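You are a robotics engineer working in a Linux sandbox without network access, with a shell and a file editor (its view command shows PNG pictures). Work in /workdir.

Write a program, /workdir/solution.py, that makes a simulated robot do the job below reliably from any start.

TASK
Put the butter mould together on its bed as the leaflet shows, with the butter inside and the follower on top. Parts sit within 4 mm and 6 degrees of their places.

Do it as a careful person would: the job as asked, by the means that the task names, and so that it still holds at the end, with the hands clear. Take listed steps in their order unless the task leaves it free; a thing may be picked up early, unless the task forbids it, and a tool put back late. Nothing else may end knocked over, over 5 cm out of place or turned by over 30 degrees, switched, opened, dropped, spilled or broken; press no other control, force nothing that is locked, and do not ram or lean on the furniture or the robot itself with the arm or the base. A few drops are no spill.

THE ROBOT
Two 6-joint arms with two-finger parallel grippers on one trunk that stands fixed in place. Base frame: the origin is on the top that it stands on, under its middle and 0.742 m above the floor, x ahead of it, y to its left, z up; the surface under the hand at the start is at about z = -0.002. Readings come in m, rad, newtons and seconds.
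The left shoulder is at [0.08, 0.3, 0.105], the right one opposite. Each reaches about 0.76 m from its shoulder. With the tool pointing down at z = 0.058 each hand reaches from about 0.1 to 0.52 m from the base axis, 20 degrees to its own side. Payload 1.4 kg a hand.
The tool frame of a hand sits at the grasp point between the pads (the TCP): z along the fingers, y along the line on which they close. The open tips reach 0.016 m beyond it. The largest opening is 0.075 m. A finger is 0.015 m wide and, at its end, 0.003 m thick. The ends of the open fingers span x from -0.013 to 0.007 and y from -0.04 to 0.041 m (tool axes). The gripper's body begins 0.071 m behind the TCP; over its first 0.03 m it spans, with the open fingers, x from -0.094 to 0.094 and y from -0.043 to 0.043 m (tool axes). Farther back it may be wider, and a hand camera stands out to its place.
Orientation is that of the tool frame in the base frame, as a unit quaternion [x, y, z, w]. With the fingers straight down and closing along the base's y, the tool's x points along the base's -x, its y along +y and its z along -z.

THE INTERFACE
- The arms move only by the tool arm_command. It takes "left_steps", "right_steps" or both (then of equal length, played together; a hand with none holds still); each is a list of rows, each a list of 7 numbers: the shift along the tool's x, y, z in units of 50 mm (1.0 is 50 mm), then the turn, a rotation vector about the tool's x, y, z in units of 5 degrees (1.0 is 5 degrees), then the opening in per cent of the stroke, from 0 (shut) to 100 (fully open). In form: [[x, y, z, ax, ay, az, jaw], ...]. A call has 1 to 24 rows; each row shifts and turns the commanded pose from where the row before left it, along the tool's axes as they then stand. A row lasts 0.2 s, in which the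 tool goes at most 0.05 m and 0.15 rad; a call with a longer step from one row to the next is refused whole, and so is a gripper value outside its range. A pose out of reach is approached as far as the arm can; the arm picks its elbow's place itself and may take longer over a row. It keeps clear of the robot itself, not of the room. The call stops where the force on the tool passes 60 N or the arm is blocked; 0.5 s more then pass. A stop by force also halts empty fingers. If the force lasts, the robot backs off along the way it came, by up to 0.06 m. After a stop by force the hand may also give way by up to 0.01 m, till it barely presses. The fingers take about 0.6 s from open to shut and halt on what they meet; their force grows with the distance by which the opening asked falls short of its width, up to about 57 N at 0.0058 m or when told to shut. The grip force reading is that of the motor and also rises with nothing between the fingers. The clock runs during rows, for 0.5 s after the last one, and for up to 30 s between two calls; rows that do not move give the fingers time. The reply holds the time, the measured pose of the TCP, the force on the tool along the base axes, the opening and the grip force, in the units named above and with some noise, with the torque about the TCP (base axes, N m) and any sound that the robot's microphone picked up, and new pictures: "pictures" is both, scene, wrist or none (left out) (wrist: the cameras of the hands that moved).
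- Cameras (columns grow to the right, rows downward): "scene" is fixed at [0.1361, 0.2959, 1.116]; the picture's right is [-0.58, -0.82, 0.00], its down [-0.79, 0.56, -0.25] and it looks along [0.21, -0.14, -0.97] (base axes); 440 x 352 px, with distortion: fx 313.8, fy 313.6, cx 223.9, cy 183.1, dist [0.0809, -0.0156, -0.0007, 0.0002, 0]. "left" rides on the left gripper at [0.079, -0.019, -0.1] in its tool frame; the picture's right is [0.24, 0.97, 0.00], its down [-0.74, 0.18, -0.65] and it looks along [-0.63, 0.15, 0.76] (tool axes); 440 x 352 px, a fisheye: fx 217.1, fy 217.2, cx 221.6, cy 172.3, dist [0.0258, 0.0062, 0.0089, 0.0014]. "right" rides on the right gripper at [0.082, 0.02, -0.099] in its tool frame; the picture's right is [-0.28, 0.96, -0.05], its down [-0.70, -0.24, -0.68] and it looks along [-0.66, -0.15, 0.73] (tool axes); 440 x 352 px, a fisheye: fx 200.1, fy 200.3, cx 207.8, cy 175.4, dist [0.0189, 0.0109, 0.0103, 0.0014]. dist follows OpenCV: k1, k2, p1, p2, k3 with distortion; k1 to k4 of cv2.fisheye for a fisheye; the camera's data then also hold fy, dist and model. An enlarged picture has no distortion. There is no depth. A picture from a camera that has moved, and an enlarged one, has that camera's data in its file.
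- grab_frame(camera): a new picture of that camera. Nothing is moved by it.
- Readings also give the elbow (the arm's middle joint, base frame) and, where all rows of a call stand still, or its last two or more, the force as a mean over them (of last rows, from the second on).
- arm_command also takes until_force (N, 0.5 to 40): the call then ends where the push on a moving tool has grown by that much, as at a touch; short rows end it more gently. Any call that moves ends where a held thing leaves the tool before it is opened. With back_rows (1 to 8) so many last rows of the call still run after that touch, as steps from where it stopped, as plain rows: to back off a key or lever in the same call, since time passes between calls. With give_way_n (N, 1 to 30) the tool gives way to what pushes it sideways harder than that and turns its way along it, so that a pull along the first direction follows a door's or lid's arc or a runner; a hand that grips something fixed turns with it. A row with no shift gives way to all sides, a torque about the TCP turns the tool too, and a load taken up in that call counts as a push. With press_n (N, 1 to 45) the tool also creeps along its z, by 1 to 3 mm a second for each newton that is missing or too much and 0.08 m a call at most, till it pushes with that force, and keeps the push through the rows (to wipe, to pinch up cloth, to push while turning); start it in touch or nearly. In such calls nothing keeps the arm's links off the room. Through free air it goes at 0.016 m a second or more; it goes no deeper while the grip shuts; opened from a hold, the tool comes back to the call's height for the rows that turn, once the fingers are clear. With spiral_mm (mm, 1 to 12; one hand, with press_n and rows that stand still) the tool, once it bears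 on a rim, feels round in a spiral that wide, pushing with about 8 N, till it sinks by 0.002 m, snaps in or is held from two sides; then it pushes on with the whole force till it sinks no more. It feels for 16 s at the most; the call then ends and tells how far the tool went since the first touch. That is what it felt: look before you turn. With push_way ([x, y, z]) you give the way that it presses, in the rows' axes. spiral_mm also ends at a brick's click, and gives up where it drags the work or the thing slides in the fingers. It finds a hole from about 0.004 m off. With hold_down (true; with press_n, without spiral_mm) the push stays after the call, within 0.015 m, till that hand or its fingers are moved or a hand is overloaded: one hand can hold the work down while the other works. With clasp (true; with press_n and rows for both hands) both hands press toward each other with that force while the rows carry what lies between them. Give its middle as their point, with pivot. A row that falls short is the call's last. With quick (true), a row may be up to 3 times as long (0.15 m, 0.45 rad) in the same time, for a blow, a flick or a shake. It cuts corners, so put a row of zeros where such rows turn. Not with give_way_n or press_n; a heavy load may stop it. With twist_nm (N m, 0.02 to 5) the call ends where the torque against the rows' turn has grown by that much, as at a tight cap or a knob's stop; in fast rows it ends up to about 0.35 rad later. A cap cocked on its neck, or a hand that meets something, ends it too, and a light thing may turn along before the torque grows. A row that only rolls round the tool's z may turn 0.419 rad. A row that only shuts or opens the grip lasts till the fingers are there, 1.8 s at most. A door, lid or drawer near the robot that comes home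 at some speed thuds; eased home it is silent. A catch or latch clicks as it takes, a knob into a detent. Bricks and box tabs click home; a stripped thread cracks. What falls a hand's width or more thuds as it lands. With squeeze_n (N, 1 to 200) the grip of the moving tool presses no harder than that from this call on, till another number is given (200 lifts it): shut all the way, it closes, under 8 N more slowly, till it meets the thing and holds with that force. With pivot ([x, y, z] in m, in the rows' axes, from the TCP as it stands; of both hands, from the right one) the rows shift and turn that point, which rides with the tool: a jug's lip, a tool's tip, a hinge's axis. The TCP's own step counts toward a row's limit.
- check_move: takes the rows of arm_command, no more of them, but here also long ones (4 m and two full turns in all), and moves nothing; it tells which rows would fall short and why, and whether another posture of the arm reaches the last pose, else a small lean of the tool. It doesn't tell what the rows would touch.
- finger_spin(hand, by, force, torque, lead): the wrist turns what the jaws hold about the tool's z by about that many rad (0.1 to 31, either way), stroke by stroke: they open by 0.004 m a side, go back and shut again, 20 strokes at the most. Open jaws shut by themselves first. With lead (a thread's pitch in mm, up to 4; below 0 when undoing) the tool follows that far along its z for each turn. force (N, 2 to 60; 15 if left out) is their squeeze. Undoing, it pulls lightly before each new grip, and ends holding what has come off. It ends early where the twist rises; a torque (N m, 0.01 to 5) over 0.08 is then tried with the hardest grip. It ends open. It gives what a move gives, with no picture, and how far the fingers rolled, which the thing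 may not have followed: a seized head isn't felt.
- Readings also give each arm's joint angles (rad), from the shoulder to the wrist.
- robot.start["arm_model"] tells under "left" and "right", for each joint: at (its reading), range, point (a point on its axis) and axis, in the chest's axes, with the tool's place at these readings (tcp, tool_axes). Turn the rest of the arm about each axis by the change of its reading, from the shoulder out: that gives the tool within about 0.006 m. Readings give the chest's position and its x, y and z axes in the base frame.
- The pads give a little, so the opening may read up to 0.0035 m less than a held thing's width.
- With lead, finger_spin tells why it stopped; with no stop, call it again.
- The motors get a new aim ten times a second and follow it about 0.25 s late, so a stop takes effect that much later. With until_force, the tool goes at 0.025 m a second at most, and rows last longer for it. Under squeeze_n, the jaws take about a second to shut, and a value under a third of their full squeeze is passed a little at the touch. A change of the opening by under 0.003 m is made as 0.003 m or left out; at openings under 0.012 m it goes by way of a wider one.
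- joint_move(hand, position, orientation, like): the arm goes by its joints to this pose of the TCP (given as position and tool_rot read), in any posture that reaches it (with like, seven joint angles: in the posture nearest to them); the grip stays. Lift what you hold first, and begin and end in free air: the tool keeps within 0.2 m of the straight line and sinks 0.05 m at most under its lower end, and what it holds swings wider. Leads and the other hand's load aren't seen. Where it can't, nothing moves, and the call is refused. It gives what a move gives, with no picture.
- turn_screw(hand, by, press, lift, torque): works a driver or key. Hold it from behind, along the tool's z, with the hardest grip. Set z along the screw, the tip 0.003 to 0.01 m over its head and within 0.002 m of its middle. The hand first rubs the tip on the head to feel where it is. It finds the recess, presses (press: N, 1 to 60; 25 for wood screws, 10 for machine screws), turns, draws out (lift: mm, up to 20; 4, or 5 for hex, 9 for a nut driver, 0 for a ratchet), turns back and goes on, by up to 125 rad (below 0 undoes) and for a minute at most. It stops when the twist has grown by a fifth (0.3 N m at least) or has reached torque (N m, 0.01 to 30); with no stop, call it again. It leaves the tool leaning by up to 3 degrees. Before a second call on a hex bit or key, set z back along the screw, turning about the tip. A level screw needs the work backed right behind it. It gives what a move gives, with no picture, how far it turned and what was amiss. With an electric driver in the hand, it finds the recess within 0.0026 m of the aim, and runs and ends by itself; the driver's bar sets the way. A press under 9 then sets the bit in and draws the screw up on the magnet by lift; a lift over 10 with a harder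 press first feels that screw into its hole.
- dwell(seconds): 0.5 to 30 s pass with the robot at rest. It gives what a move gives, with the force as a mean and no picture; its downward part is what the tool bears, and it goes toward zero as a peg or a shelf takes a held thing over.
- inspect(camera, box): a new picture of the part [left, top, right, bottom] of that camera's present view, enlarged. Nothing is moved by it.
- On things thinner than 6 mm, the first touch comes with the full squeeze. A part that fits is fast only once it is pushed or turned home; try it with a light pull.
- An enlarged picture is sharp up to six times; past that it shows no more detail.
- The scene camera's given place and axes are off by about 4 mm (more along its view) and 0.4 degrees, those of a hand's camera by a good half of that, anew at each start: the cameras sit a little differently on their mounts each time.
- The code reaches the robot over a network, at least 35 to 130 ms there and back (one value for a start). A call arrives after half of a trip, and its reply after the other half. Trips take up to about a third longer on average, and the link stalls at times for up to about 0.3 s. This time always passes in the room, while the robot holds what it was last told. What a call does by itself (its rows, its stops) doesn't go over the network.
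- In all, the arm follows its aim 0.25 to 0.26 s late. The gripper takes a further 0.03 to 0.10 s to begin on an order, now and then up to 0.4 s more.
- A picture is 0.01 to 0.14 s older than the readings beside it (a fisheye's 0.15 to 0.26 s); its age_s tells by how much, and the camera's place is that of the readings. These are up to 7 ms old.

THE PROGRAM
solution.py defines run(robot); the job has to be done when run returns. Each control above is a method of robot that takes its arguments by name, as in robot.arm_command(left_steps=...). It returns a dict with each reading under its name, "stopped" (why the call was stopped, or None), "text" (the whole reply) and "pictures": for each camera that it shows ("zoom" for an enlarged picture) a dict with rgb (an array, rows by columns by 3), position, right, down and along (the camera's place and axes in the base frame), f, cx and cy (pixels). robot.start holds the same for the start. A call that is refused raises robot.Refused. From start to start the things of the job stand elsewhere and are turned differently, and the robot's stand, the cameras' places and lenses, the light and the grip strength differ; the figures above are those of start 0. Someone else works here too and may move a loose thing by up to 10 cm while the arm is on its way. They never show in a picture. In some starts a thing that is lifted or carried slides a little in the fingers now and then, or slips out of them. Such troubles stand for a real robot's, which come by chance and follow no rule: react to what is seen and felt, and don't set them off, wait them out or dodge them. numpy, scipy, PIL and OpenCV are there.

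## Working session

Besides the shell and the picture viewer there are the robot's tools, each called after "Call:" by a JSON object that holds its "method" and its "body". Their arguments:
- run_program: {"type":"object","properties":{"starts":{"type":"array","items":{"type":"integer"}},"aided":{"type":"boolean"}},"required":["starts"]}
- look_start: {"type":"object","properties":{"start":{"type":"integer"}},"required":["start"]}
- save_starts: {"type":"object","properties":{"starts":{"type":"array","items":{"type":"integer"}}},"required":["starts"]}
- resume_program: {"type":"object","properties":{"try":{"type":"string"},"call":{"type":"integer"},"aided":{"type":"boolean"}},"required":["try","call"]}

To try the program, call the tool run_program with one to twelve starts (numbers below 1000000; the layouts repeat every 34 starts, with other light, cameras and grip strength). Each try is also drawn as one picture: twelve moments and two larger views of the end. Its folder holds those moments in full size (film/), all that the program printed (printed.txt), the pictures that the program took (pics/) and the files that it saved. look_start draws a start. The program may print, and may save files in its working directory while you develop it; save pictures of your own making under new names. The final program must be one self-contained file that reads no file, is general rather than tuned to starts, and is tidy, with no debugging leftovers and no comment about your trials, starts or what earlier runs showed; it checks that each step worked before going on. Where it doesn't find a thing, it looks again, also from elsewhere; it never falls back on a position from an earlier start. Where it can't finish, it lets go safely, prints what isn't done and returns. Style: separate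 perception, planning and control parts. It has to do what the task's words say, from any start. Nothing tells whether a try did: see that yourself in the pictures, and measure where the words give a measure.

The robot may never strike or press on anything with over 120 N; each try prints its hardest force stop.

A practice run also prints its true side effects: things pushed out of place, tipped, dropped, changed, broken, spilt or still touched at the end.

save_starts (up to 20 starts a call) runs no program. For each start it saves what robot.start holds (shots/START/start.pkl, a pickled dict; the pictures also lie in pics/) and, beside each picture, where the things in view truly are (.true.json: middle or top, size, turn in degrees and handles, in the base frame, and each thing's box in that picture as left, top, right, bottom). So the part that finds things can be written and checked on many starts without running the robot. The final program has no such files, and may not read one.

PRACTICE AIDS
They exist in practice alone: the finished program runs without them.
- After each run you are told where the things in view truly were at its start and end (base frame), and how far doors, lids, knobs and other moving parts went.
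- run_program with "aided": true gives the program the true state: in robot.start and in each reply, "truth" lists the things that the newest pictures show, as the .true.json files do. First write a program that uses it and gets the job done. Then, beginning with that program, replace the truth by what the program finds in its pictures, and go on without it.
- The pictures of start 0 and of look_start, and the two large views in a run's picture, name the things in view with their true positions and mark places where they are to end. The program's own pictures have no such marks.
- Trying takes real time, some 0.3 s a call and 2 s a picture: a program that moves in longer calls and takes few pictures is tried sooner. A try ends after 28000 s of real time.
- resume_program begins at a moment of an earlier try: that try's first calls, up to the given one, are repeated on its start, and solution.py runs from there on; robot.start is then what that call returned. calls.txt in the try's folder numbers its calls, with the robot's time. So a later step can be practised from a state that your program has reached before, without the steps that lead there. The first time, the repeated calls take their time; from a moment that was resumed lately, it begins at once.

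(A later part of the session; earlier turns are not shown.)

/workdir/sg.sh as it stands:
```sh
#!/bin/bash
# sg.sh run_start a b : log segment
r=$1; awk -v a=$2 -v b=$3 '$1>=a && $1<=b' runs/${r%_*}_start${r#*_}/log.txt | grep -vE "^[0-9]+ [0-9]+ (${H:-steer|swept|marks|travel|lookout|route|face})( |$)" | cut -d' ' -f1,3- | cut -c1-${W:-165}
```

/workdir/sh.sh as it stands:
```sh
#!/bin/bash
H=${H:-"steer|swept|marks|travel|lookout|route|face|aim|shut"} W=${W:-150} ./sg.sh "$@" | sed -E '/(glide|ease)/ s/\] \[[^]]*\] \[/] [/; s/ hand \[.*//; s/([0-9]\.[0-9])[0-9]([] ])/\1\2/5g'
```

```bash
cd /workdir && sed -n 291,520p src/h_route.py; cat dev/harness.py dev/main.py
```

```text
        picks = first.min(1)
        some = np.argsort(picks.min(0))[:min(40, np.isfinite(picks.min(0)).sum())]
        pairs, options, legs = np.array([self.pair_costs(grip) for grip in some]), [], []
        for where, cost in self.meeting_places() if len(some) else ():
            gives = (self.giver.costs(where[None], False)[:, 0] + picks)[:, some]
            takes = (self.taker.costs(where[None], False) + self.take_costs)[::-1].reshape(2, 1, -1)
            totals = gives[:, :, None] + pairs + takes + cost
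            options.append((totals.min(), where, *np.unravel_index(totals.argmin(), totals.shape)))
        for cost, where, arm, grip, take in sorted(options, key=lambda option: option[0])[:30]:
            grip, rooms = some[grip], self.giver.rooms[::1 - 2 * arm]
            holds = (self.giver.grips[grip], self.giver.widths[grip]), (self.takes[take], self.widths[take])
            postures = [room.limb.kin.solve(where @ tool)[None] for room, (tool, _) in zip(rooms, holds)]
            (mine, radii), (theirs, others) = (room.balls(q, width) for room, q, (_, width) in zip(rooms, postures, holds))
            cost += self.crowding(cdist(mine[0], theirs[0]), radii, others) + self.COST
            cost += sum(10 * shortfall(gap[0], 0.03) + out[0] for gap, out in (room.clearance(q, WIDEST) for room, q in zip(rooms, postures)))
            taken = self.giver.turns[first[arm, :, grip].argmin()]
            spot, leg = Spot([where @ inverse(taken)] * 2), None
            for room, (tool, width) in zip(rooms[::-1], holds[::-1]):
                leg = Leg(self.part, room.limb, taken @ tool, width, spot, cost, leg)
            legs += [leg] * bool(np.isfinite(cost))
        return min(legs, key=lambda leg: leg.cost, default=None)


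def slants(kit, kind, tools):
    """For tool poses in a part's frame, how far from straight down they point when the part rests as usual."""
    ups = (kit.rests(kind)[0] @ kit.symmetries(kind))[:, 2, :3]
    return np.arccos(np.clip(-tools[..., :3, 2] @ ups.T, -1, 1).max(-1))


def rest_spots(scene, part, rest, random):
    """Free places on the table, in many headings, for a part that rests in the given way."""
    room, spots = Room(scene, scene.cameras.limbs["left"], part), []
    cells = scene.cells[::3, ::3].reshape(-1, 2)
    cells = cells[(room.outside(cells) < -0.02) & (cells[:, 0] > 0.12)]
    cells = random.permutation(np.pad(cells, ((0, 0), (0, 1)), constant_values=scene.level))
    cells = cells[(gaps_between(room.bodies, cells) > 0.015) & scene.is_bare(cells)]
    for degrees in range(0, 360, 15) if len(cells) else ():
        turned = turn(z=degrees * DEG) @ rest
        points = cells[:, None] + apply(turned, dots(part.shape))
        gap = gaps_between(room.bodies, points.reshape(-1, 3)).reshape(len(cells), -1).min(1)
        free = np.flatnonzero((gap > 0.012) & (scene.is_bare(points).mean(1) > 0.9) & (room.outside(points).max(1) < 0.02))
        spots += [from_above(shift(*cells[i]) @ turned, shortfall(gap[i], 0.04)) for i in np.roll(free, degrees)[:24]]
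    return spots


class Mould:
    """Tells how far the parts, as they were last seen, are in their seats."""

    def __init__(self, scene):
        self.scene = scene

    def seats(self, kind):
        return [self.scene.bed.local @ seat for seat in self.scene.kit.seats().get(kind, [])]

    def offset(self, part, seat):
        """The shift of a part's middle from its seat, in the seat's axes, and the angle between them."""
        turns = inverse(seat) @ part.world @ self.scene.kit.symmetries(part.kind)
        away = apply(inverse(seat), part.centre) - part.shape.centre
        away[2] = max(away[2], away[2] / 4)      # a part can only seem to lie below its seat
        return away, lean(turns[0]) if part.kind == "pin" else norm(rotvec(turns)).min()

    def sits(self, part):
        play = (0.35, 0.35, 1) if part.kind == "butter" else 1
        askew = 1.4 * DEG if self.stands_free(part) else 5 * DEG
        return part.parent is None and any(norm(away * play) < 3.2 * MM and angle < askew
                                           for away, angle in (self.offset(part, seat) for seat in self.seats(part.kind)))

    def stands_free(self, part):
        """Tells whether a part is a side that nothing has been built onto yet."""
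        return part.kind == "side" and all(self.entered(end)[0] is None for end in self.scene.of_kind("end"))

    def align(self, part, seat, out=0.0):
        """Takes a part to be straight in its seat, or straight above it."""
        options = shift(z=out) @ seat @ self.scene.kit.symmetries(part.kind)
        part.local = min(options, key=lambda where: norm(twist_between(where, part.local)))

    def straighten(self):
        """Little shows of ends and pins that are deep in their seats, but these leave them no way to be askew."""
        for part in self.scene.of_kind("end") + self.scene.of_kind("pin"):
            seat, out = self.entered(part)
            if part.parent is None and seat is not None and out < 12 * MM:
                self.align(part, seat, out)

    def entered(self, part):
        """The seat that a part is some way into and how far it is still out, or None and None."""
        kit = self.scene.kit
        for seat in self.seats(part.kind):
            (*aside, out), angle = self.offset(part, seat)
            if part.kind == "bar":
                mouth = kit.at(17, 0, 6)
                (out, *aside), angle = (inverse(part.world @ mouth) @ seat @ mouth)[:3, 3], angle / 2.5
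            depth = dict(side=8, bar=123, pin=42, follower=12).get(part.kind, 56) * kit.mm
            if angle < 16 * DEG and -5 * MM < out < depth and norm(np.array(aside)) < (12 if part.parent else 9) * MM:
                return seat, out
        return None, None

    def litters(self, part):
        """Tells whether a part lies loose on the bed."""
        return self.entered(part)[0] is None and gaps_between([self.scene.bed], apply(part.world, dots(part.shape)) * (1, 1, 0)).min() < -0.003

    def free_seats(self, part):
        """The seats for a part that no other has entered."""
        taken = [self.entered(other)[0] for other in self.scene.of_kind(part.kind) if other is not part]
        return [seat for seat in self.seats(part.kind) if not any(np.array_equal(seat, other) for other in taken)]

    def ways_in(self, part):
        kit, (seat, out) = self.scene.kit, self.entered(part)
        if part.kind == "bar" and seat is not None:
            return ways_in(kit, "bar", seat, float(out / kit.mm) + 8)
        return [spot for seat in self.free_seats(part) for spot in ways_in(kit, part.kind, seat)]

    def way_out(self, part):
        """The track by which a part comes free of where it is; a bar that is part way in stays there."""
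        if part.kind == "pin" and abs(part.world[2, 2]) < 0.95:
            part.local = part.local @ turn(z=wrap(24 * np.arctan2(part.world[2, 1], part.world[2, 0])) / 24)
        seat, out = self.entered(part)
        if seat is None:
            return np.array([shift(z=0.035) @ part.world, part.world])
        rise = 0 if part.kind == "bar" else self.ways_in(part)[0].track[0, 2, 3] - seat[2, 3] - out
        return np.array([shift(z=rise) @ part.world, part.world])

    def undone(self):
        return [kind for kind in self.scene.kit.seats() if sum(map(self.sits, self.scene.of_kind(kind))) < len(self.seats(kind))]


class Planner:
    """Chooses the next carry or push."""

    DEAR = 8.0      # a route that costs more is worth improving by other means

    def __init__(self, scene):
        self.scene, self.mould, self.whim = scene, Mould(scene), 0
        self.figure = scene.cameras.limbs["left"].figure

    def carry(self, part, goals, direct=False):
        """The first leg toward one of the goals; awkward means are weighed only where the plain ones do badly."""
        source, leg = self.mould.way_out(part), None
        for need in (0, 1):
            if not leg or leg.cost > self.DEAR - 1:
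                router = Router(self.scene, part, grips(self.scene.kit, part.kind, self.figure, need), self.whim)
                leg = self.cheapest([leg, router.best(source, goals, direct)])
        if not direct and (not leg or leg.cost > self.DEAR + 3) and self.overturned(part):
            leg = self.cheapest([leg, Relay(self.scene, part, self.figure, self.whim).best(source)])
        return leg

    def overturned(self, part):
        """Tells whether a part lies, or is held, so that it cannot well be set down in the usual way."""
        down, limit = (np.eye(4), 60 * DEG) if part.parent else (turn(x=np.pi), 35 * DEG)
        return bool(slants(self.scene.kit, part.kind, inverse(part.local) @ down) > limit)

    @staticmethod
    def cheapest(legs):
        return min(filter(None, legs), key=lambda leg: leg.cost, default=None)

    def push(self, part, point, way, track):
        """A leg that pushes a part, at one of its points and along one of its axes, through the poses of a track."""
        track = np.array([part.local @ shift(*(-0.008 * way))] * 2 + list(track))
        ways = pokes(part, point, way, self.figure)
        return Router(self.scene, part, ways, self.whim).best(track[:2], [Spot(track)]) if ways else None

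    def push_home(self, part):
        seat, out = self.mould.entered(part)
        way = np.array([1.0, 0, 0]) if part.kind == "bar" else -UP * np.sign(part.local[2, 2])
        block = min(part.shape.blocks, key=lambda block: (way @ block).min())
        reach = out + (0 if part.kind in ("butter", "follower") else 2.5 * MM)
        track = [shift(*(seat[:3, 0] if part.kind == "bar" else -UP) * reach * share) @ part.local for share in (0.5, 1)]
        return self.push(part, block.mean(1) - way * np.ptp(block, axis=1) / 2, way, track)

    def free_spots(self, part, away_from=(), rest=None):
        """Places on the table for a thing, by default the same way up as it is now."""
        if rest is None:
            rest = pose(part.world[:3, :3])
            rest = shift(*-apply(rest, part.shape.centre)[:2], -apply(rest, part.shape.corners)[:, 2].min()) @ rest
        spots = rest_spots(self.scene, part, rest, np.random.default_rng(self.whim))
        for spot, place in itertools.product(spots, away_from):
            spot.cost += 40 * shortfall(norm(spot.track[-1, :2, 3] - place[:2]), 0.2)
        return spots

    def clearing(self, part, goals, cost):
        """A loose thing that is much in the way of a part's route, and spots for it; or None."""
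        scene, mould = self.scene, self.mould
        places = [part.centre] + [apply(seat, (-0.09, 0, 0)) for seat in mould.seats("bar") if "bar" in mould.undone()]
        loose = [body for body in scene.bodies if body.kind in scene.LOOSE and body is not part and mould.entered(body)[0] is None]
        near = np.array([part.centre] + [goal.track[0, :3, 3] for goal in goals])
        for other in sorted(loose, key=lambda body: gaps_between([body], near).min())[:3]:
            scene.bodies.remove(other)
            leg = self.carry(part, goals) if gaps_between([other], near).min() < 0.13 else None
            scene.bodies.append(other)
            if leg and leg.cost + 4 < cost:
                spots = self.free_spots(other, places)
                first = self.carry(other, spots, True)
                if first and first.cost + leg.cost + 4 * (1 + (other.kind == "block")) < cost:
                    return first, spots
        return None

    def shove(self, part, cost):
        """A push along the table after which, or after one more like it, a part is much easier to pick up; or None."""
        router, found = Router(self.scene, part, grips(self.scene.kit, part.kind, self.figure, 1 + self.overturned(part))), []
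        room, points = router.rooms[0], dots(part.shape, 0.012)

        def pick_up(where):
            return router.pick_ups(np.array([shift(z=0.035) @ where, where])).min()

        def crowded(track):
            return np.sum(np.maximum(0.002 - gaps_between(room.bodies, np.concatenate([apply(where, points) for where in track])), 0))

        worst = min(pick_up(part.local), cost) - 3
        inertia = 0.7 * (norm((apply(part.local, points) - part.centre)[:, :2]) ** 2).mean()
        ways = [way for way in np.vstack([np.eye(3), -np.eye(3)]) if abs(part.local[2, :3] @ way) < 0.5 and worst > 0]
        for block, way, aside, length in itertools.product(part.shape.blocks, ways, (0, -0.38, 0.38), (0.02, 0.045)):
            point = block.mean(1) + (aside * np.cross(part.local[2, :3], way) - way / 2) * np.ptp(block, axis=1)
            lever, force = apply(part.local, point) - part.centre, unit(part.local[:3, :3] @ way * (1, 1, 0))
            spin = np.cross(lever, force)[2] / inertia + 1e-3
            hub = shift(*(part.centre + np.cross(UP, force) / spin))
            angle = length * spin / (1 + inertia * spin ** 2)
            track = [hub @ turn(z=angle * share) @ inverse(hub) @ part.local for share in (0.25, 0.5, 0.75, 1)]
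            if abs(angle) < 0.8 and crowded(track) < 2 * crowded([part.local]) + 0.002:
                after = pick_up(track[-1])
                if min(after, worst) > 2 * self.DEAR:
                    after = min(after, pick_up(track[-1] @ inverse(part.local) @ track[-1]) + self.DEAR)
                found += [(after + abs(angle), point, way, track)] * bool(after < worst)
        legs = []
        for after, point, way, track in sorted(found, key=lambda option: option[0])[:8]:
            leg = self.push(part, point, way, track)
            if leg and leg.cost + after < worst + 2:
                leg.cost += after
                legs.append(leg)
        return self.cheapest(legs)

# ---------------- dev harness ----------------
import glob, pickle, time, os, json, io, traceback, zlib
np.set_printoptions(precision=2,suppress=True,linewidth=200)
_KITS={}
class _P(pickle.Pickler):
    def persistent_id(s,o):
        if isinstance(o,type) and globals().get(o.__name__) is o and o.__name__ not in('Rotation','ConvexHull'): return ('cls',o.__name__)
        if isinstance(o,Rec): return ('robot',)
        if s.kit is not None:
            if o is s.kit: return ('kit',float(o.scale))
            if isinstance(o,Shape):
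                for k,v in s.kit.shapes.items():
                    if v is o: return ('shape',float(s.kit.scale),k)
    def reducer_override(s,o):
        if isinstance(o,Picture):
            d={k:v for k,v in o.__dict__.items() if k not in('smooth','ground')}
            return (_PicMaker,(),d)
        return NotImplemented
class _PicMaker:
    def __setstate__(s,d):
        s.__dict__.update(d);s.smooth=cv2.GaussianBlur(s.rgb.astype(np.uint16)<<8,(0,0),0.7);s.__class__=Picture
class _U(pickle.Unpickler):
    def persistent_load(s,p):
        if p[0]=='cls': return globals()[p[1]]
        if p[0]=='robot': return REC
        if p[1] not in _KITS: _KITS[p[1]]=Kit(p[1])
        return _KITS[p[1]] if p[0]=='kit' else _KITS[p[1]].shapes[p[2]]
def save(path,o,kit=None):
    b=io.BytesIO();p=_P(b);p.kit=kit;p.dump(o);open(path,'wb').write(zlib.compress(b.getvalue(),1))
Hands.butter_slips=0;Hands.butter_lack=0.0;Limb.setbacks=[];Scene.facings={};Kinematics.offsets=np.zeros(6);Shape.hue=Hue(WHITE)
def restore(path):
    o=_U(io.BytesIO(zlib.decompress(open(path,'rb').read()))).load();S=o[0] if isinstance(o,tuple) else getattr(o,'scene',None)
    if isinstance(S,Scene):
        for a,b in zip(S.cameras.stand,robot_stand()): a.shape=b.shape
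    return o
class Rec:
    def __init__(s,robot,n=0):
        s.r=robot;s.start=robot.start;s.Refused=robot.Refused;s.n=n;s.t=robot.start.get('time',0);s.t0=time.time();s.log=open('log.txt','w',buffering=1);s.truths=[(0,robot.start.get('truth'))];s.k=0;s.wait=0
    def __getattr__(s,name):
        f=getattr(s.r,name)
        def call(**k):
            t=time.time();r=f(**k);s.n+=1;s.wait+=time.time()-t;s.t=r.get('time',s.t);s.last=r
            if r.get('truth'): s.truths.append((s.n,r['truth']))
            if r.get('stopped'): debug('STOPPED',r['stopped'])
            if name=='arm_command' and any(w in r['text'] for w in ('short','reach','clear')): debug('TEXT',*[l for l in r['text'].split('\n') if any(w in l for w in ('short','reach','clear'))])
            for key in r:
                if 'sound' in key and r[key]: debug('SOUND',r[key])
            return r
        return call
REC=None;VERB=[];QUIET={'ev','seek','leaf','top'}
def fmt(x):
    if isinstance(x,(float,np.floating)): return '%.2f'%x
    if isinstance(x,np.ndarray) and x.shape==(4,4): return '<%s>'%' '.join('%.1f'%v for v in [*x[:3,3]/MM,*rotvec(x)/DEG])
    if isinstance(x,(np.ndarray,tuple,list)): return '['+' '.join(fmt(v) for v in x)+']'
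    return str(x)
def md(t): return np.asarray(t)/np.array([MM]*3+[DEG]*3)
def debug(tag,*a):
    if REC is None:
        if tag in VERB or 'all' in VERB: print(tag,*map(fmt,a))
    elif tag not in QUIET: print(REC.n,'%.0f'%(time.time()-REC.t0),tag,*map(fmt,a),file=REC.log)
def debug_save(tag,o,kit):
    if REC is not None: save('%s_%04d.pkl'%(tag,REC.n),o,kit)
def _cal_state(s,d):
    s.__dict__.update(d)
    if 'lessons' in d: return
    s.lessons={};k=0
    for i,((q,lin,*_),rows) in enumerate(zip(d['seen'],d['rows'])):
        v=d['values'][k:k+len(rows)];k+=len(rows);read=s.kin.forward(q);J=s.kin.jacobian(q)
        unitp=J*np.array([0,1,1.5,4,4,4])*2*DEG*(read[2,:3]@J[:3]);load=(lin[:,12:18]*unitp).sum()/(unitp**2).sum()
        u,R=s.features(read,load)
        if len(rows): s.lessons[i]=np.column_stack([R[:len(rows),:6],rows@R[:,6:],v-rows@u])
    s.digest()
Calibration.__setstate__=_cal_state
def report(job):
    S=job.scene;o=[]
    for p in S.bodies:
        seat,out=job.mould.entered(p)
        if seat is not None: a,g=job.mould.offset(p,seat);o.append('%s %.1f/%.1f'%(p.kind[:3],norm(a)/MM,g/DEG))
    debug('END',S.bed.local,S.kit.scale,*o)
def run(robot):
    global REC
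    cfg=CFG
    REC=robot=Rec(robot)
    try:
        if cfg.get('resume'):
            job=restore(glob.glob('/workdir/'+cfg['resume'])[0]);REC.n=int(cfg['resume'][-8:-4])
        else:
            job=Job(robot)
            if not cfg.get("nosurvey"): job.hands.survey()
        if cfg.get('hook'): exec(open('/workdir/dev/'+cfg['hook']).read(),dict(globals(),job=job,cfg=cfg))
        for _ in range(cfg.get('steps',job.MOST_STEPS)):
            debug_save('ck',job,job.scene.kit)
            if cfg.get('until')=='survey' and not (job.scene.missing() and job.looks>0): break
            if cfg.get('until','survey')!='survey' and cfg['until'] not in job.mould.undone(): break
            if REC.n>cfg.get('cap',2200): debug('FAIL','cap');break
            if not job.attempt(): break
    except Exception as e:
        debug('FAIL',traceback.format_exc());print(REC.n,repr(e))
    json.dump(REC.truths,open('truth.json','w'))
    job.finish()
    if job.scene.bed: report(job)
    debug('TIME','real %.0f wait %.0f sim %.0f'%(time.time()-REC.t0,REC.wait,REC.t))
```

```bash
cd /workdir && sed -n '/^class Fit/,$p' src/d_vision.py; cat dev/ed.py dev/lib.py lg.sh; cat /tmp/t5.py
```

```text
class Fit:
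    """Moves free frames until the bodies' edges lie on the edges in the pictures.

    free maps each frame to the covariance of its present pose. The unknowns are counted in
    standard deviations, so that this prior knowledge weighs in as a plain sum of squares.
    """

    WEIGHT = 0.35

    def __init__(self, pictures, bodies, others, free):
        self.pictures, self.bodies, self.others = pictures, list(bodies), others
        self.frames, self.priors = list(free), list(free.values())
        self.first = [frame.local for frame in self.frames]
        self.basis = np.zeros((6 * len(free), 6 * len(free)))
        for i, covariance in enumerate(free.values()):
            values, vectors = np.linalg.eigh(covariance)
            self.basis[6 * i:6 * i + 6, 6 * i:6 * i + 6] = vectors * np.sqrt(np.maximum(values, 0))
        self.basis = self.basis[:, np.abs(self.basis).max(0) > 1e-9]
        self.state = np.zeros(self.basis.shape[1])
        self.stiffness = np.eye(len(self.state))

    def gather(self, gap, reach=None):
        self.outlines = [Outline(picture, self.bodies, self.others, gap) for picture in self.pictures]
        self.slopes = np.concatenate([outline.slopes(self.frames) for outline in self.outlines]) @ self.basis
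        if reach is None:
            reach = int(np.clip(2.5 * np.percentile(norm(self.slopes), 85), 5, 45)) if len(self.slopes) else 5
        offsets, merits = zip(*[outline.search(reach) for outline in self.outlines])
        self.offsets, self.merits = np.concatenate(offsets).astype(np.float32), np.concatenate(merits).astype(np.float32)
        self.owner = np.concatenate([outline.owner for outline in self.outlines])
        self.gathered = self.state
        return reach

    def pulls(self, states, blur):
        misses = self.offsets.T[:, None] - ((states - self.gathered) @ self.slopes.T).astype(np.float32)
        return misses, self.merits.T[:, None] * np.exp(misses ** 2 * np.float32(-0.5 / blur ** 2))

    def scores(self, states, blur):
        return in_batches(lambda some: self.pulls(some, blur)[1].max(0).sum(1), 50, states) - 0.5 * (states ** 2).sum(1)

    def descend(self, states, blur, rounds):
        size = len(self.state)
        squares = (self.slopes[:, :, None] * self.slopes[:, None]).reshape(-1, size * size)
        for _ in range(rounds):
            misses, weights = self.pulls(states, blur)
            weight = weights.max(0) * self.WEIGHT / min(blur, 2.0) ** 2
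            miss = (weights ** 2 * misses).sum(0) / ((weights ** 2).sum(0) + 1e-12)
            stiffness = (weight @ squares).reshape(-1, size, size) + np.eye(size)
            states = states + np.linalg.solve(stiffness, ((weight * miss) @ self.slopes - states)[..., None])[..., 0]
        self.stiffness = stiffness[0]
        return states

    def adopt(self, state):
        self.state = state
        for frame, first, twist in zip(self.frames, self.first, (self.basis @ state).reshape(-1, 6)):
            frame.local = nudged(first, twist)

    def resume(self):
        """Goes on from where other fits have moved the frames to."""
        twists = np.concatenate([twist_between(first, frame.local) for first, frame in zip(self.first, self.frames)])
        self.adopt(np.linalg.lstsq(self.basis, twists, rcond=None)[0])
        return self

    def undo(self):
        self.adopt(0 * self.state)

    def search(self, tries=400):
        """Looks through all poses that the prior allows."""
        blur = max(self.gather(6.0) / 6, 1.5)
        states = np.random.default_rng(0).normal(size=(tries, len(self.state))) * np.linspace(0.2, 1.2, tries)[:, None]
        states = np.vstack([self.state, states[np.argsort(-self.scores(states, blur))[:24]]])
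        while blur > 1.1:
            states = self.descend(states, blur, 3)
            blur *= 0.65
        self.adopt(states[np.argmax(self.scores(states, 1.3))])
        return self

    def refine(self, blurs=(2.0, 1.0)):
        for blur in blurs:
            self.gather(3.0, 5)
            self.adopt(self.descend(self.descend(self.state[None], blur, 4), 0.8 * blur, 4)[0])
        return self

    def support(self, *bodies):
        """How well the edges of these bodies, or of all, were found (0 to 1), and how many points tell so."""
        merit = self.pulls(self.state[None], 1.0)[1].max(0)[0]
        if bodies:
            merit = merit[np.isin(self.owner, [self.bodies.index(body) for body in bodies])]
        return merit.sum() / max(len(merit), 1), len(merit)

    def covariance(self, frame):
        rows = self.basis[6 * self.frames.index(frame):][:6]
        return rows @ np.linalg.inv(self.stiffness) @ rows.T
def sub(f,a,b,n=1):
    f='/workdir/src/'+f if not f.startswith('/') else f
    s=open(f).read();assert s.count(a)>=1,('missing',f,a[:60]);assert n!=1 or s.count(a)==1,('many',f,a[:60]);open(f,'w').write(s.replace(a,b))
def between(f,a,b,new):
    f='/workdir/src/'+f if not f.startswith('/') else f
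    s=open(f).read();assert s.count(a)==1,(s.count(a),a);i=s.index(a);j=s.index(b,i+len(a)) if b else len(s);open(f,'w').write(s[:i]+new+s[j:])
import sys,glob,pickle,json,time,os
sys.path.insert(0,'/workdir')
for f in sorted(glob.glob('/workdir/src/*.py'))+['/workdir/dev/harness.py']: exec(compile(open(f).read(),f,'exec'))
from mont import mont
VERB+=os.environ.get('V','').split()
def draw(pic,bodies,others=(),k=2,gain=1.3,text=None):
    o=Outline(pic,bodies,others,2.0)
    im=cv2.resize(np.clip(pic.rgb*gain,0,255).astype(np.uint8),None,fx=k,fy=k,interpolation=cv2.INTER_CUBIC)
    cols=[(0,255,0),(0,255,255),(255,0,255),(255,255,255),(80,140,255),(255,0,0)]
    for p,i in zip(o.pixels,o.owner):
        x,y=np.rint((p+0.5)*k-0.5).astype(int); im[y,x]=cols[i%6]
        if k>1: im[y,x+1]=cols[i%6]
    if text: cv2.putText(im,text,(4,16),0,0.5,(255,255,0),1)
    return im
def saved(run,n,tag='look'): return restore(min(glob.glob('/workdir/runs/%s_start%s/%s_*'%(*run.split('_'),tag)),key=lambda f:abs(int(f[-8:-4])-int(n))))
def crop(p,b,others,k=3,size=420,text=None):
    im=np.pad(draw(p,[b],others,k),((size,size),(size,size),(0,0)));u=np.clip(np.int32(p.project(b.centre)*k),0,p.size*k)+size//2;im=im[u[1]:u[1]+size,u[0]:u[0]+size].copy()
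    if text: cv2.putText(im,text,(4,16),0,0.5,(255,255,0),1)
    return im
#!/bin/bash
# lg.sh run_start : key events
for r in "$@"; do echo "== $r"; grep -E "^[0-9]+ [0-9]+ (survey|explored|TROUBLE|LOST|STOPPED|SOUND|SHOVE|CLEAR|PUSH|FAIL|END|TIME${X:+|$X})" runs/${r%_*}_start${r#*_}/log.txt | cut -c1-${W:-170}; done
exec(open('/workdir/dev/lib.py').read())
job=saved(sys.argv[1],sys.argv[2],'ck');S=job.scene;M=job.mould
print(M.undone(),job.block_place,job.pushes)
for b in S.bodies:
    if M.seats(b.kind):
        o=min((M.offset(b,s) for s in M.seats(b.kind)),key=lambda o:norm(o[0]));print(b.kind,M.sits(b),fmt(o[0]*1000),'%.1f'%(o[1]/DEG),M.stands_free(b),M.entered(b)[1])
```

```bash
cd /workdir && X="LEG|placed|BRING|released|wiggle|PUSH|pushed" W=200 ./lg.sh 066_485 | sed -n 1,100p
```

```text
== 066_485
43 246 survey [pin] 0.95
72 305 explored [pin]
101 341 explored [pin]
129 377 explored [pin]
155 413 explored []
155 413 LEG side right 0.46 <4.9 0.0 48.3 173.9 0.0 -46.6> <441.7 -17.2 0.0 -0.0 -0.4 -137.4> <293.1 165.4 8.7 -0.0 -0.0 -136.9>
174 453 BRING False 0.28 <3.7 -0.4 49.8 -173.5 -0.0 46.7> <293.1 165.4 8.7 -0.0 -0.0 -136.9>
209 512 placed side True [0.41 -0.14 0.66] 0.47
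215 525 released side [[[0.39 -0.34 -0.04] 0.19]]
215 527 LEG side right 2.90 <3.7 0.0 49.1 177.3 0.0 -31.3> <473.6 -51.6 -1.5 -0.4 0.7 -137.2> <290.0 -100.0 -4.6 0.0 0.0 135.0>
237 567 BRING False 2.81 <3.3 -0.2 49.9 -176.8 0.2 31.4> <290.0 -100.0 -4.6 0.0 0.0 135.0>
258 601 placed side True [-0.02 1.09 0.18] 0.32
264 609 released side []
264 610 LEG side right 0.22 <-3.7 0.0 49.1 0.0 160.0 0.0> <289.1 -101.0 -4.6 0.1 0.3 134.7> <341.7 113.4 8.7 0.0 0.0 43.1>
286 657 BRING False 0.14 <-3.0 0.4 49.1 0.2 159.9 -0.1> <341.7 113.4 8.7 0.0 0.0 43.1>
327 720 placed side True [-0.29 -0.26 3.67] 2.17
333 731 released side [[[-0.28 -0.53 3.63] 2.15]]
333 732 LEG side left 0.31 <1.0 0.0 49.9 180.0 0.0 0.0> <340.9 112.2 12.3 -1.1 1.9 43.2> <341.2 113.9 8.7 0.0 0.0 43.1>
356 781 BRING False 0.30 <1.2 0.2 50.7 -179.5 -0.1 -0.4> <341.2 113.9 8.7 0.0 0.0 43.1>
394 845 placed side True [0.37 -0.25 0.02] 0.24
400 855 released side [[[0.44 0.33 0.38] 0.13]]
407 872 LEG end left 0.25 <3.7 -0.0 46.2 -177.3 0.0 31.3> <440.5 61.4 -0.0 0.3 -1.2 -137.1> <357.4 176.8 17.3 0.0 0.0 133.1>
432 907 BRING False 0.14 <5.9 0.1 46.2 177.0 0.4 -32.8> <358.0 177.4 17.3 0.0 0.0 133.1>
473 978 placed end True [-1.06 -1.10 -0.24] 1.37
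478 987 released end [[[0.86 1.14 0.02] 0.68]]
478 987 LEG end left 0.47 <2.4 -0.0 46.7 -179.3 0.0 15.7> <363.0 -9.5 -0.0 0.2 -0.5 -137.5> <276.8 101.4 17.3 0.0 0.0 133.1>
500 1019 BRING False 0.02 <2.9 0.2 47.3 179.2 0.9 -15.7> <276.8 101.4 17.3 0.0 0.0 133.1>
538 1087 placed end True [0.58 -0.17 -0.20] 1.15
543 1093 released end [[[0.10 -0.34 -0.04] 0.21]]
543 1102 LEG bar left 2.14 <-9.6 0.0 19.8 0.0 150.0 0.0> <234.5 -171.1 -4.7 0.4 -1.1 -136.8> <337.0 232.7 38.0 0.0 0.0 -46.9>
562 1136 BRING False 1.24 <-11.3 -0.2 19.1 -0.5 149.6 0.7> <337.0 232.7 38.0 0.0 0.0 -46.9>
562 1141 TROUBLE no free way for the left arm
570 1154 BRING False 1.61 <-11.4 -0.5 19.1 -0.9 149.5 0.2> <337.0 232.7 38.0 0.0 0.0 -46.9>
608 1232 placed bar True [-1.08 -0.08 0.78] 0.56
614 1243 released bar [[[-0.61 -0.00 0.66] 1.40]]
621 1278 LEG bar right 7.17 <34.7 0.0 17.6 -0.0 -170.0 -0.0> <60.3 -72.3 -5.2 0.3 -0.2 -133.3> <197.4 -117.4 -4.6 0.0 0.0 120.0>
654 1351 BRING False 5.49 <35.1 0.5 17.9 -0.4 -170.5 1.1> <152.6 -127.4 -4.6 0.0 0.0 30.0>
677 1396 placed bar True [-0.16 0.71 -0.02] 0.41
683 1406 released bar []
683 1411 LEG bar left 2.79 <0.0 2.4 29.6 122.0 122.0 -10.7> <152.5 -126.0 -4.5 -1.2 -0.4 29.7> <203.5 146.9 38.0 0.0 0.0 -46.9>
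711 1449 BRING False 2.01 <-0.5 0.8 31.3 122.7 120.2 -10.6> <203.5 146.9 38.0 0.0 0.0 -46.9>
748 1516 placed bar True [-1.26 0.08 0.14] 1.88
753 1526 released bar [[[-30.81 -0.08 0.74] 1.65]]
753 1529 PUSH bar 30.67 left 0.55
778 1578 pushed [-1.75 0.20 2.17 1.90 1.97 0.61]
778 1624 LEG pin left 4.58 <5.5 -3.2 7.8 -35.2 -131.2 -14.6> <187.5 181.5 6.3 -5.4 -82.6 18.5> <297.0 46.8 82.6 -0.4 1.8 -121.9>
810 1701 BRING False 1.98 <9.4 -5.8 12.4 -34.4 -129.8 -16.2> <297.0 46.8 82.6 -0.4 1.8 -121.9>
834 1747 placed pin True [0.02 -0.06 -0.06] 0.06
840 1757 released pin [[[-1.20 0.11 -0.02] 0.15]]
848 1792 LEG pin left 6.89 <9.4 2.5 -2.5 9.2 -69.6 13.1> <149.9 239.4 4.5 -72.8 -84.4 -56.3> <119.9 -105.4 4.8 21.4 -79.7 0.0>
868 1837 BRING False 5.19 <13.7 3.6 0.5 11.2 -80.4 12.8> <190.1 -64.6 4.8 114.6 30.7 135.3>
895 1890 placed pin True [1.80 0.71 -0.07] 0.15
901 1898 released pin []
901 1899 LEG pin left 2.61 <8.8 2.4 4.1 148.4 19.5 -85.7> <188.5 -62.1 6.6 -112.7 -32.6 -134.3> <411.1 153.5 82.6 1.7 -0.8 133.1>
921 1933 BRING False 2.47 <8.3 2.3 4.1 149.0 18.3 -85.7> <411.1 153.5 82.6 1.7 -0.8 133.1>
940 1976 wiggle [3.23 -4.77 6.36 -0.81 -1.13 -0.44] [1.90 -1.30 -0.50]
944 1981 placed pin False [6.10 -0.67 -0.20] 1.96
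967 2015 placed pin True [-0.22 -0.78 -0.07] 0.16
973 2023 released pin [[[1.66 4.13 -0.45] 0.58]]
980 2046 SHOVE butter 10.15 1.45 left <569.5 188.3 2.7 0.1 -0.2 -112.0> <576.3 184.1 2.7 0.1 -0.2 -131.3>
1002 2078 pushed [5.46 0.45 0.05 -4.22 5.83 1.26]
1002 2078 LEG butter left 1.98 <3.1 -0.0 45.5 -0.0 -150.0 -0.0> <573.0 179.7 2.7 4.5 7.6 -129.9> <317.4 139.4 46.8 -0.0 -0.0 -136.9>
1090 2177 BRING False 1.08 <2.0 -0.1 47.8 0.4 -149.2 0.2> <317.4 139.4 46.8 -0.0 -0.0 -136.9>
1118 2227 placed butter True [0.52 0.77 0.08] 0.08
1124 2235 released butter [[[1.65 -0.10 0.03] 1.26]]
1124 2235 LEG follower left 0.07 <-1.2 2.1 50.5 85.6 148.2 -7.5> <241.3 296.6 -6.4 0.8 -0.7 -23.5> <317.1 139.7 62.0 0.0 0.0 43.1>
1142 2259 BRING False 0.03 <-1.6 2.8 48.7 84.0 147.7 -8.8> <317.1 139.7 62.0 0.0 0.0 43.1>
1170 2309 placed follower True [-1.92 0.51 1.65] 0.81
1175 2317 released follower [[[3.39 -0.79 1.68] 1.28]]
1175 2318 PUSH bar 3.08 left 0.50
1189 2354 wiggle [7.61 -4.58 -2.86 -1.22 -0.75 0.04] [-5.30 4.70 13.70]
1196 2365 pushed [-26.99 2.62 -3.65 4.71 -1.76 -0.67]
1203 2377 PUSH bar 25.00 left 0.57
1223 2413 wiggle [4.48 -2.90 1.52 -0.69 -0.94 -0.33] [-2.20 1.90 0.50]
1230 2423 pushed [-15.51 0.29 0.05 -0.02 -0.41 -0.16]
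1278 2501 END <317.4 139.4 16.3 -0.0 -0.0 -136.9> 0.95 sid 0.6/0.3 sid 0.7/0.5 end 0.0/0.0 end 0.1/0.0 but 1.7/1.3 bar 12.2/1.3 bar 1.3/1.2 pin 0.0/0.0 pin 0.4/0.0 fol 1.4/0.7
1278 2501 TIME real 2501 wait 1649 sim 1439
```

```bash
cd /workdir && grep -c "placed pin" runs/0[3-6]*/log.txt | awk -F: '{s+=$2} END {print s}'; grep "placed pin False" runs/0[3-6]*/log.txt | cut -c1-140; cat dev/tr.py; python dev/tr.py 066_485 bar 900 980; python dev/tr.py 066_485 pin 900 980; ./sh.sh 066_485 921 975 | cut -c1-220
```

```text
95
runs/046_start342/log.txt:543 1216 placed pin False [-4.05 1.40 18.05] 1.91
runs/066_start485/log.txt:944 1981 placed pin False [6.10 -0.67 -0.20] 1.96
# tr.py 018_343 side 120 140 : truth track (changes only)
import json,sys
r,k,a,b=sys.argv[1:5];T=json.load(open('/workdir/runs/%s_start%s/truth.json'%tuple(r.split('_'))));last=None
for n,t in T:
    if int(a)<=n<=int(b) and t:
        o=[(*[round(v*1000) for v in x['centre']],round(x['yaw']),x['tilt']) for x in t if k in x['name']]
        if o!=last: print(n,o)
        last=o
900 [(260, 85, 48, -136, 0), (373, 193, 48, -137, 0)]
937 [(260, 85, 48, -136, 0), (373, 193, 49, -137, 1)]
939 [(260, 85, 48, -136, 0), (373, 194, 49, -136, 1)]
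940 [(260, 85, 48, -136, 0), (358, 211, 48, -137, 0)]
900 [(168, -68, 1, 102, 82), (297, 47, 35, 168, 0), (134, 79, 38, -168, 90)]
916 [(167, -68, 1, 102, 82), (297, 47, 35, 168, 0), (134, 79, 38, -168, 90)]
918 [(168, -69, 38, 102, 82), (297, 47, 35, 168, 0), (134, 79, 38, -168, 90)]
924 [(413, 153, 97, 24, 1), (297, 47, 35, 168, 0), (134, 79, 38, -168, 90)]
925 [(413, 153, 97, 24, 1), (297, 47, 35, 168, 0)]
928 [(411, 154, 94, 23, 2), (297, 47, 35, 168, 0)]
929 [(410, 154, 80, 23, 2), (297, 47, 35, 168, 0)]
930 [(410, 153, 81, 23, 2), (297, 47, 35, 168, 0)]
934 [(411, 153, 82, 23, 1), (297, 47, 35, 168, 0)]
935 [(411, 153, 81, 23, 1), (297, 47, 35, 168, 0)]
936 [(413, 151, 77, 23, 1), (297, 47, 35, 168, 0)]
937 [(417, 149, 76, 23, 2), (297, 47, 35, 168, 0)]
939 [(417, 150, 76, 23, 2), (297, 47, 35, 168, 0)]
940 [(407, 158, 60, 24, 3), (296, 47, 35, 168, 0)]
941 [(407, 158, 60, 23, 3), (296, 47, 35, 168, 0)]
945 [(411, 153, 97, 23, 1), (296, 47, 35, 168, 0)]
949 [(411, 153, 94, 23, 2), (296, 47, 35, 168, 0)]
950 [(409, 154, 79, 23, 2), (296, 47, 35, 168, 0)]
951 [(411, 152, 80, 23, 2), (296, 47, 35, 168, 0)]
952 [(411, 152, 81, 23, 2), (296, 47, 35, 168, 0)]
956 [(412, 153, 85, 23, 1), (296, 47, 35, 168, 0)]
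957 [(410, 153, 78, 23, 1), (296, 47, 35, 168, 0)]
958 [(412, 152, 82, 23, 1), (296, 47, 35, 168, 0)]
959 [(412, 152, 81, 23, 1), (296, 47, 35, 168, 0)]
960 [(410, 153, 71, 23, 1), (296, 47, 35, 168, 0)]
961 [(411, 153, 66, 23, 1), (296, 47, 35, 168, 0)]
962 [(411, 153, 67, 23, 1), (296, 47, 35, 168, 0)]
963 [(411, 153, 61, 23, 1), (296, 47, 35, 168, 0)]
964 [(411, 154, 61, 23, 1), (296, 47, 35, 168, 0)]
968 [(411, 154, 27, 23, 1), (296, 47, 35, 168, 0)]
969 [(411, 154, 27, 23, 0), (296, 47, 35, 168, 0)]
973 [(296, 47, 35, 168, 0)]
977 [(411, 154, 27, 23, 0), (296, 47, 35, 168, 0), (134, 79, 38, -168, 90)]
921 look pin held 3 0.56 358 0.80 0.95 all 0.59 body [0.7 -0.3 -0.4 0.1 0.1 0.1]
921 BRING False 2.47 <8.3 2.3 4.1 149.0 18.3 -85.7> <411.1 153.5 82.6 1.7 -0.8 133.1>
927 look pin held 3 0.66 335 0.34 0.95 all 0.55 body [-0.1 -0.0 0.0 -0.1 0.4 -0.0]
928 glide [0.16 -0.68 1.19 0.01 -0.1 -0.0] [0.1 0.2 -1.2]
930 glide [0.55 -0.17 -0.49 -0.04 -0.0 0.0] [-0.3 -0.4 -0.4]
933 look pin held 3 0.61 271 0.24 0.76 all 0.48 body [-0.3 -0.1 0.0 0.2 -0.4 0.0]
935 glide [-0.43 -0.38 0.26 0.11 0.0 -0.2] [-0.5 0.1 0.2]
936 ease 1 2 [-1.80 0.82 -2.74 0.18 0.2 0.0] [0.6 -0.5 -0.1]
939 ease 2 2 [-5.77 0.93 -8.24 0.47 2.2 0.0] [0.4 0.7 0.6]
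940 wiggle [3.23 -4.77 6.36 -0.81 -1.1 -0.4] [1.9 -1.3 -0.5]
944 look pin held 3 0.52 173 0.32 0.48 all 0.51 body [0.0 0.0 0.0 -0.2 -0.7 -0.0]
944 follow bar 0.18 146 [-6.58 -4.79 -1.13 -0.1 -0.5 4.5]
944 placed pin False [6.10 -0.67 -0.20] 1.96
945 glide [0.46 0.19 -2.02 0.29 0.1 -0.2] [-0.1 0.3 -0.3]
948 look pin held 3 0.67 332 0.54 0.95 all 0.56 body [0.3 0.0 -0.0 0.0 0.5 0.0]
948 follow bar 0.15 208 [-4.08 6.07 0.58 0.2 -0.3 -1.4]
949 glide [-0.10 0.31 1.09 0.07 -0.1 -0.0] [-0.5 -0.9 -0.6]
952 glide [-0.42 -0.20 -0.05 0.02 0.0 -0.0] [-0.2 -0.6 -1.1]
955 look pin held 3 0.58 266 0.42 0.76 all 0.50 body [0.0 -0.0 -0.0 0.3 -0.5 0.0]
955 follow bar 0.25 129 [-6.74 1.68 0.41 0.0 -0.0 1.3]
959 glide [-0.84 -0.05 -0.07 0.08 0.1 0.1] [0.8 -0.5 0.1]
960 ease 1 2 [1.21 -0.22 3.14 -0.15 -0.2 0.0] [0.5 -0.9 -0.4]
962 ease 2 2 [-0.55 -0.28 -0.56 0.07 0.0 -0.1] [0.0 -0.2 -0.1]
963 ease 1 1 [-0.69 -0.41 0.28 0.07 0.0 -0.1] [0.5 -0.1 1.2]
967 look pin held 3 0.58 116 -0.35 0.11 all 0.52 body [-0.1 0.0 -0.0 0.1 -0.0 -0.0]
967 follow bar 0.16 141 [-2.34 -1.38 -0.32 -0.1 -0.2 1.0]
967 placed pin True [-0.22 -0.78 -0.07] 0.16
969 glide [2.69 0.64 2.07 0.06 -0.0 0.1] [-1.0 0.2 -0.7]
973 look pin  4 0.52 142 0.20 0.00 all 0.52 body [-4.3 1.7 -1.7 -0.2 -0.5 0.0]
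973 follow bar 0.16 153 [-6.40 -0.85 -0.34 -0.3 -0.4 2.8]
973 released pin [[[1.66 4.13 -0.45] 0.58]]
```

```bash
cd /workdir && cp -r src /tmp/src_066 && grep -H "look pin  " runs/0[4-6]*/log.txt | awk '{s=$6; n=$7; if (s<0.42) print $1,$5,s,n,$8,$9}' | head -60; grep -H "look pin  " runs/0[4-6]*/log.txt | wc -l; X="LEG|placed|BRING" W=190 ./lg.sh 066_500
```

```text
runs/046_start344/log.txt:356 4 0.14 614 0.32 1.00
runs/046_start345/log.txt:838 4 0.41 530 0.23 0.91
runs/052_start345/log.txt:758 3 0.41 392 0.70 1.00
runs/052_start366/log.txt:690 4 0.01 585 -0.21 1.00
runs/052_start366/log.txt:694 4 0.03 479 -0.21 1.00
runs/066_start485/log.txt:407 4 0.24 673 0.39 1.00
runs/066_start485/log.txt:621 4 0.31 494 0.71 1.00
runs/066_start485/log.txt:848 4 0.40 544 0.90 1.00
runs/066_start485/log.txt:853 2 0.41 348 0.69 1.00
runs/066_start485/log.txt:1259 3 0.16 382 0.74 0.38
runs/066_start485/log.txt:1262 3 0.16 395 0.39 0.95
runs/066_start489/log.txt:640 3 0.15 281 -0.06 1.00
runs/066_start489/log.txt:650 3 0.04 342 0.00 0.00
runs/066_start489/log.txt:653 3 0.04 383 0.13 1.00
runs/066_start489/log.txt:706 3 0.10 316 0.02 1.00
runs/066_start489/log.txt:717 4 0.04 536 0.21 0.99
runs/066_start489/log.txt:721 4 0.03 554 0.07 1.00
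runs/066_start489/log.txt:784 3 0.04 486 -0.06 1.00
runs/066_start489/log.txt:795 4 0.04 540 0.13 0.99
runs/066_start489/log.txt:799 4 0.05 590 -0.03 1.00
runs/066_start489/log.txt:857 4 0.08 510 0.06 1.00
runs/066_start489/log.txt:867 3 0.03 323 0.00 0.00
runs/066_start489/log.txt:870 3 0.05 392 0.06 1.00
runs/066_start489/log.txt:925 3 0.09 468 0.14 1.00
runs/066_start489/log.txt:935 3 0.04 376 0.00 0.00
runs/066_start489/log.txt:938 3 0.05 432 0.00 1.00
runs/066_start489/log.txt:997 3 0.04 467 0.05 1.00
runs/066_start489/log.txt:1007 3 0.02 374 0.00 0.00
runs/066_start489/log.txt:1010 3 0.05 434 -0.00 1.00
runs/066_start498/log.txt:174 4 0.23 643 0.24 1.00
runs/066_start498/log.txt:178 4 0.33 648 0.75 1.00
runs/066_start498/log.txt:437 4 0.20 636 0.15 1.00
runs/066_start500/log.txt:718 2 0.13 280 0.42 1.00
runs/066_start500/log.txt:728 3 0.25 458 0.38 1.00
runs/066_start500/log.txt:734 3 0.18 332 0.62 1.00
runs/066_start500/log.txt:743 3 0.24 460 0.71 1.00
runs/066_start500/log.txt:749 3 0.27 404 0.66 1.00
runs/066_start500/log.txt:755 3 0.29 408 0.66 1.00
runs/066_start500/log.txt:773 3 0.14 447 0.49 1.00
runs/066_start500/log.txt:776 3 0.16 427 0.44 0.99
386
== 066_500
43 220 survey [] 0.93
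43 221 LEG side right 2.38 <1.0 -2.7 67.0 -170.0 -0.0 -0.0> <562.2 -254.3 3.3 0.1 -0.0 -82.4> <293.6 -218.2 11.7 0.0 0.0 -79.6>
71 291 BRING False 0.00 <1.5 -0.2 59.7 -179.2 -0.0 -0.2> <293.6 -218.2 11.7 0.0 0.0 -79.6>
106 354 placed side True [-0.61 0.24 0.38] 0.30
112 368 LEG side right 6.90 <2.4 -4.9 64.8 -160.4 -2.3 14.0> <609.2 -248.5 3.1 -0.1 -0.0 -82.5> <170.0 50.0 -1.3 0.0 0.0 -30.0>
142 414 BRING False 0.53 <2.1 -0.3 59.3 -178.4 0.4 15.8> <361.4 -205.8 11.7 0.0 0.0 100.4>
179 493 placed side True [-0.50 -0.35 -0.10] 0.34
185 507 LEG end right 0.67 <-3.7 0.0 45.3 0.0 160.0 0.0> <511.3 -313.7 2.5 0.3 -0.2 -82.4> <318.2 -159.2 20.1 0.0 0.0 10.4>
206 545 BRING False 0.19 <-4.9 0.2 43.5 0.2 159.5 -0.3> <318.0 -158.4 20.1 0.0 0.0 10.4>
245 618 placed end True [0.56 -0.25 -0.02] 1.41
251 628 LEG end right 0.84 <2.4 -0.0 45.9 -179.3 0.0 15.7> <497.8 -211.9 2.8 0.3 0.0 -82.0> <337.5 -264.7 20.1 -0.0 -0.0 -169.6>
276 664 BRING False 0.02 <3.2 -0.0 44.4 -179.1 0.2 16.0> <337.5 -264.7 20.1 -0.0 -0.0 -169.6>
312 725 placed end True [1.27 0.14 -0.18] 0.65
318 739 LEG bar right 2.79 <0.0 -5.9 26.9 -104.1 104.1 37.9> <553.4 -479.2 -3.5 -1.6 -0.9 -130.9> <233.9 -151.6 40.4 0.0 0.0 10.4>
341 770 BRING False 1.99 <-0.9 -1.0 29.2 -102.9 103.7 38.5> <233.9 -151.6 40.4 0.0 0.0 10.4>
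373 824 placed bar True [1.76 -0.32 -0.21] 0.39
379 834 PUSH bar 25.92 right 0.50
401 873 LEG bar left 5.60 <-0.5 0.0 19.2 -0.0 -170.0 -0.0> <227.4 -162.0 -1.6 -0.5 0.6 -172.8> <192.1 72.1 -1.3 0.0 0.0 45.0>
404 885 TROUBLE no free way for the left arm
414 911 LEG bar left 6.04 <-0.5 0.0 19.2 -0.0 -170.0 -0.0> <226.9 -161.9 -1.3 -0.2 0.2 -172.8> <260.0 133.5 -1.3 -0.0 -0.0 -90.0>
435 951 BRING False 5.35 <-0.5 -0.2 17.8 -1.3 -171.3 1.1> <260.0 133.5 -1.3 -0.0 -0.0 -90.0>
455 984 placed bar True [0.12 0.02 -0.14] 0.40
461 991 LEG bar right 2.49 <0.0 -1.8 29.3 -116.4 -116.4 -20.5> <259.8 134.0 -2.2 -0.3 -0.1 -89.9> <261.5 -301.7 40.4 0.0 0.0 10.4>
483 1024 BRING False 1.86 <-0.2 -1.6 31.1 -116.3 -116.4 -22.3> <274.3 -299.4 40.4 0.0 0.0 10.4>
483 1031 TROUBLE no free way for the right arm
491 1044 BRING False 2.30 <-0.1 -1.4 31.3 -116.6 -116.2 -21.7> <261.5 -301.7 40.4 0.0 0.0 10.4>
493 1056 TROUBLE no free way for the right arm
499 1066 BRING False 2.28 <0.1 -1.1 32.1 -116.7 -115.8 -21.0> <261.5 -301.7 40.4 0.0 0.0 10.4>
499 1069 TROUBLE no free way for the right arm
505 1082 BRING False 0.09 <0.2 -1.1 32.1 -116.6 -115.7 -21.0> <126.1 58.3 -1.3 0.0 0.0 75.0>
526 1116 placed bar True [0.04 -0.09 1.13] 0.30
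531 1127 LEG bar right 3.77 <0.0 -5.8 28.4 124.7 124.7 -5.4> <128.2 57.0 -1.0 -1.4 -1.3 75.6> <261.5 -301.7 40.4 0.0 0.0 10.4>
553 1160 BRING False 2.83 <0.0 -5.6 30.0 125.9 123.9 -4.9> <274.3 -299.4 40.4 0.0 0.0 10.4>
586 1228 placed bar True [-0.75 0.47 -0.04] 0.66
592 1237 PUSH bar 15.84 right 0.55
616 1389 LEG pin right 5.48 <9.9 -0.0 -1.9 -121.6 0.0 132.7> <381.4 -437.0 7.0 85.5 -50.7 92.8> <440.0 -379.7 8.0 -63.7 -63.7 -72.7>
641 1439 BRING False 4.58 <9.9 -0.2 -1.3 120.6 0.1 -133.6> <187.6 69.8 8.0 102.3 -27.4 116.7>
660 1473 placed pin True [0.56 0.02 -0.04] 0.36
665 1531 LEG pin right 1.95 <7.8 -0.0 6.4 -166.3 0.0 68.9> <190.0 74.9 8.7 104.8 -23.8 119.7> <365.7 -127.3 83.9 -2.2 -0.2 -169.6>
683 1573 BRING False 1.64 <8.1 -0.1 6.6 165.9 1.0 -68.8> <365.7 -127.3 83.9 -2.2 -0.2 -169.6>
705 1620 placed pin True [-1.71 1.06 0.35] 2.94
711 1698 LEG pin right 7.71 <1.9 0.0 -45.3 0.0 -5.0 0.0> <156.6 -402.4 10.0 3.5 -157.5 0.7> <301.8 95.3 141.4 -10.0 140.8 60.9>
718 1735 TROUBLE the pin is not where it was
728 1800 LEG pin right 7.79 <2.4 -0.6 -45.1 -28.7 3.8 162.7> <155.3 -404.9 8.6 11.5 -152.3 2.8> <220.3 92.6 95.8 -114.9 36.4 -8.9>
734 1832 TROUBLE the pin is not where it was
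743 1913 LEG pin right 7.92 <0.9 1.6 -45.3 2.6 -4.5 60.0> <156.5 -404.0 7.4 4.9 -157.0 1.0> <284.2 -29.1 134.0 -14.9 141.4 24.9>
761 1950 TROUBLE the fingers missed the pin
776 1968 LOST pin <156.0 -403.5 8.5 4.1 -163.1 -4.5>
804 1998 explored []
804 2041 LEG pin right 9.86 <10.0 0.0 -0.8 0.0 -80.0 0.0> <156.2 -403.2 7.2 -49.0 -70.7 -56.7> <212.4 60.2 8.0 -21.6 -80.5 -24.6>
825 2089 BRING False 6.60 <9.6 0.2 0.4 0.2 -80.1 -0.0> <194.7 -230.4 8.0 -53.4 -69.6 -60.9>
848 2130 placed pin True [0.15 -0.60 0.18] 0.08
854 2145 LEG pin right 4.01 <8.3 -0.0 5.7 -163.1 0.0 76.1> <194.0 -230.5 8.3 -53.0 -69.1 -61.1> <393.3 -277.5 83.9 -2.2 -0.2 -169.6>
874 2181 BRING False 2.30 <7.9 -0.2 4.9 -163.7 0.9 74.7> <393.3 -277.5 83.9 -2.2 -0.2 -169.6>
897 2218 placed pin True [0.38 -0.29 -0.05] 0.38
903 2226 LEG butter right 2.39 <4.9 -0.0 43.7 -173.9 0.0 46.6> <372.2 153.5 -0.3 -0.8 0.2 -120.1> <327.8 -211.9 52.7 0.0 0.0 -79.6>
956 2281 BRING False 2.79 <7.1 -0.2 40.7 -174.0 0.1 45.4> <327.8 -211.9 52.7 0.0 0.0 -79.6>
978 2322 placed butter True [0.74 0.85 1.16] 1.28
984 2333 LEG follower right 0.12 <-1.2 -2.1 49.6 -85.6 148.2 7.5> <141.7 -54.2 -1.3 -0.4 0.1 60.8> <328.2 -211.9 63.8 0.0 0.0 -79.6>
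1006 2361 BRING False 0.10 <-1.6 -3.1 49.2 -85.3 148.4 7.5> <328.2 -211.9 63.8 0.0 0.0 -79.6>
1036 2413 placed follower True [-1.18 -1.06 1.22] 0.41
1088 2489 END <327.8 -211.9 19.2 0.0 0.0 -79.6> 0.93 sid 0.2/0.3 sid 0.7/0.2 end 0.0/0.0 end 0.0/0.0 bar 1.1/0.4 bar 1.3/1.1 pin 0.7/0.0 pin 0.1/0.0 fol 0.5/0.6 but 1.5/1.2
1088 2489 TIME real 2489 wait 1435 sim 1297
```

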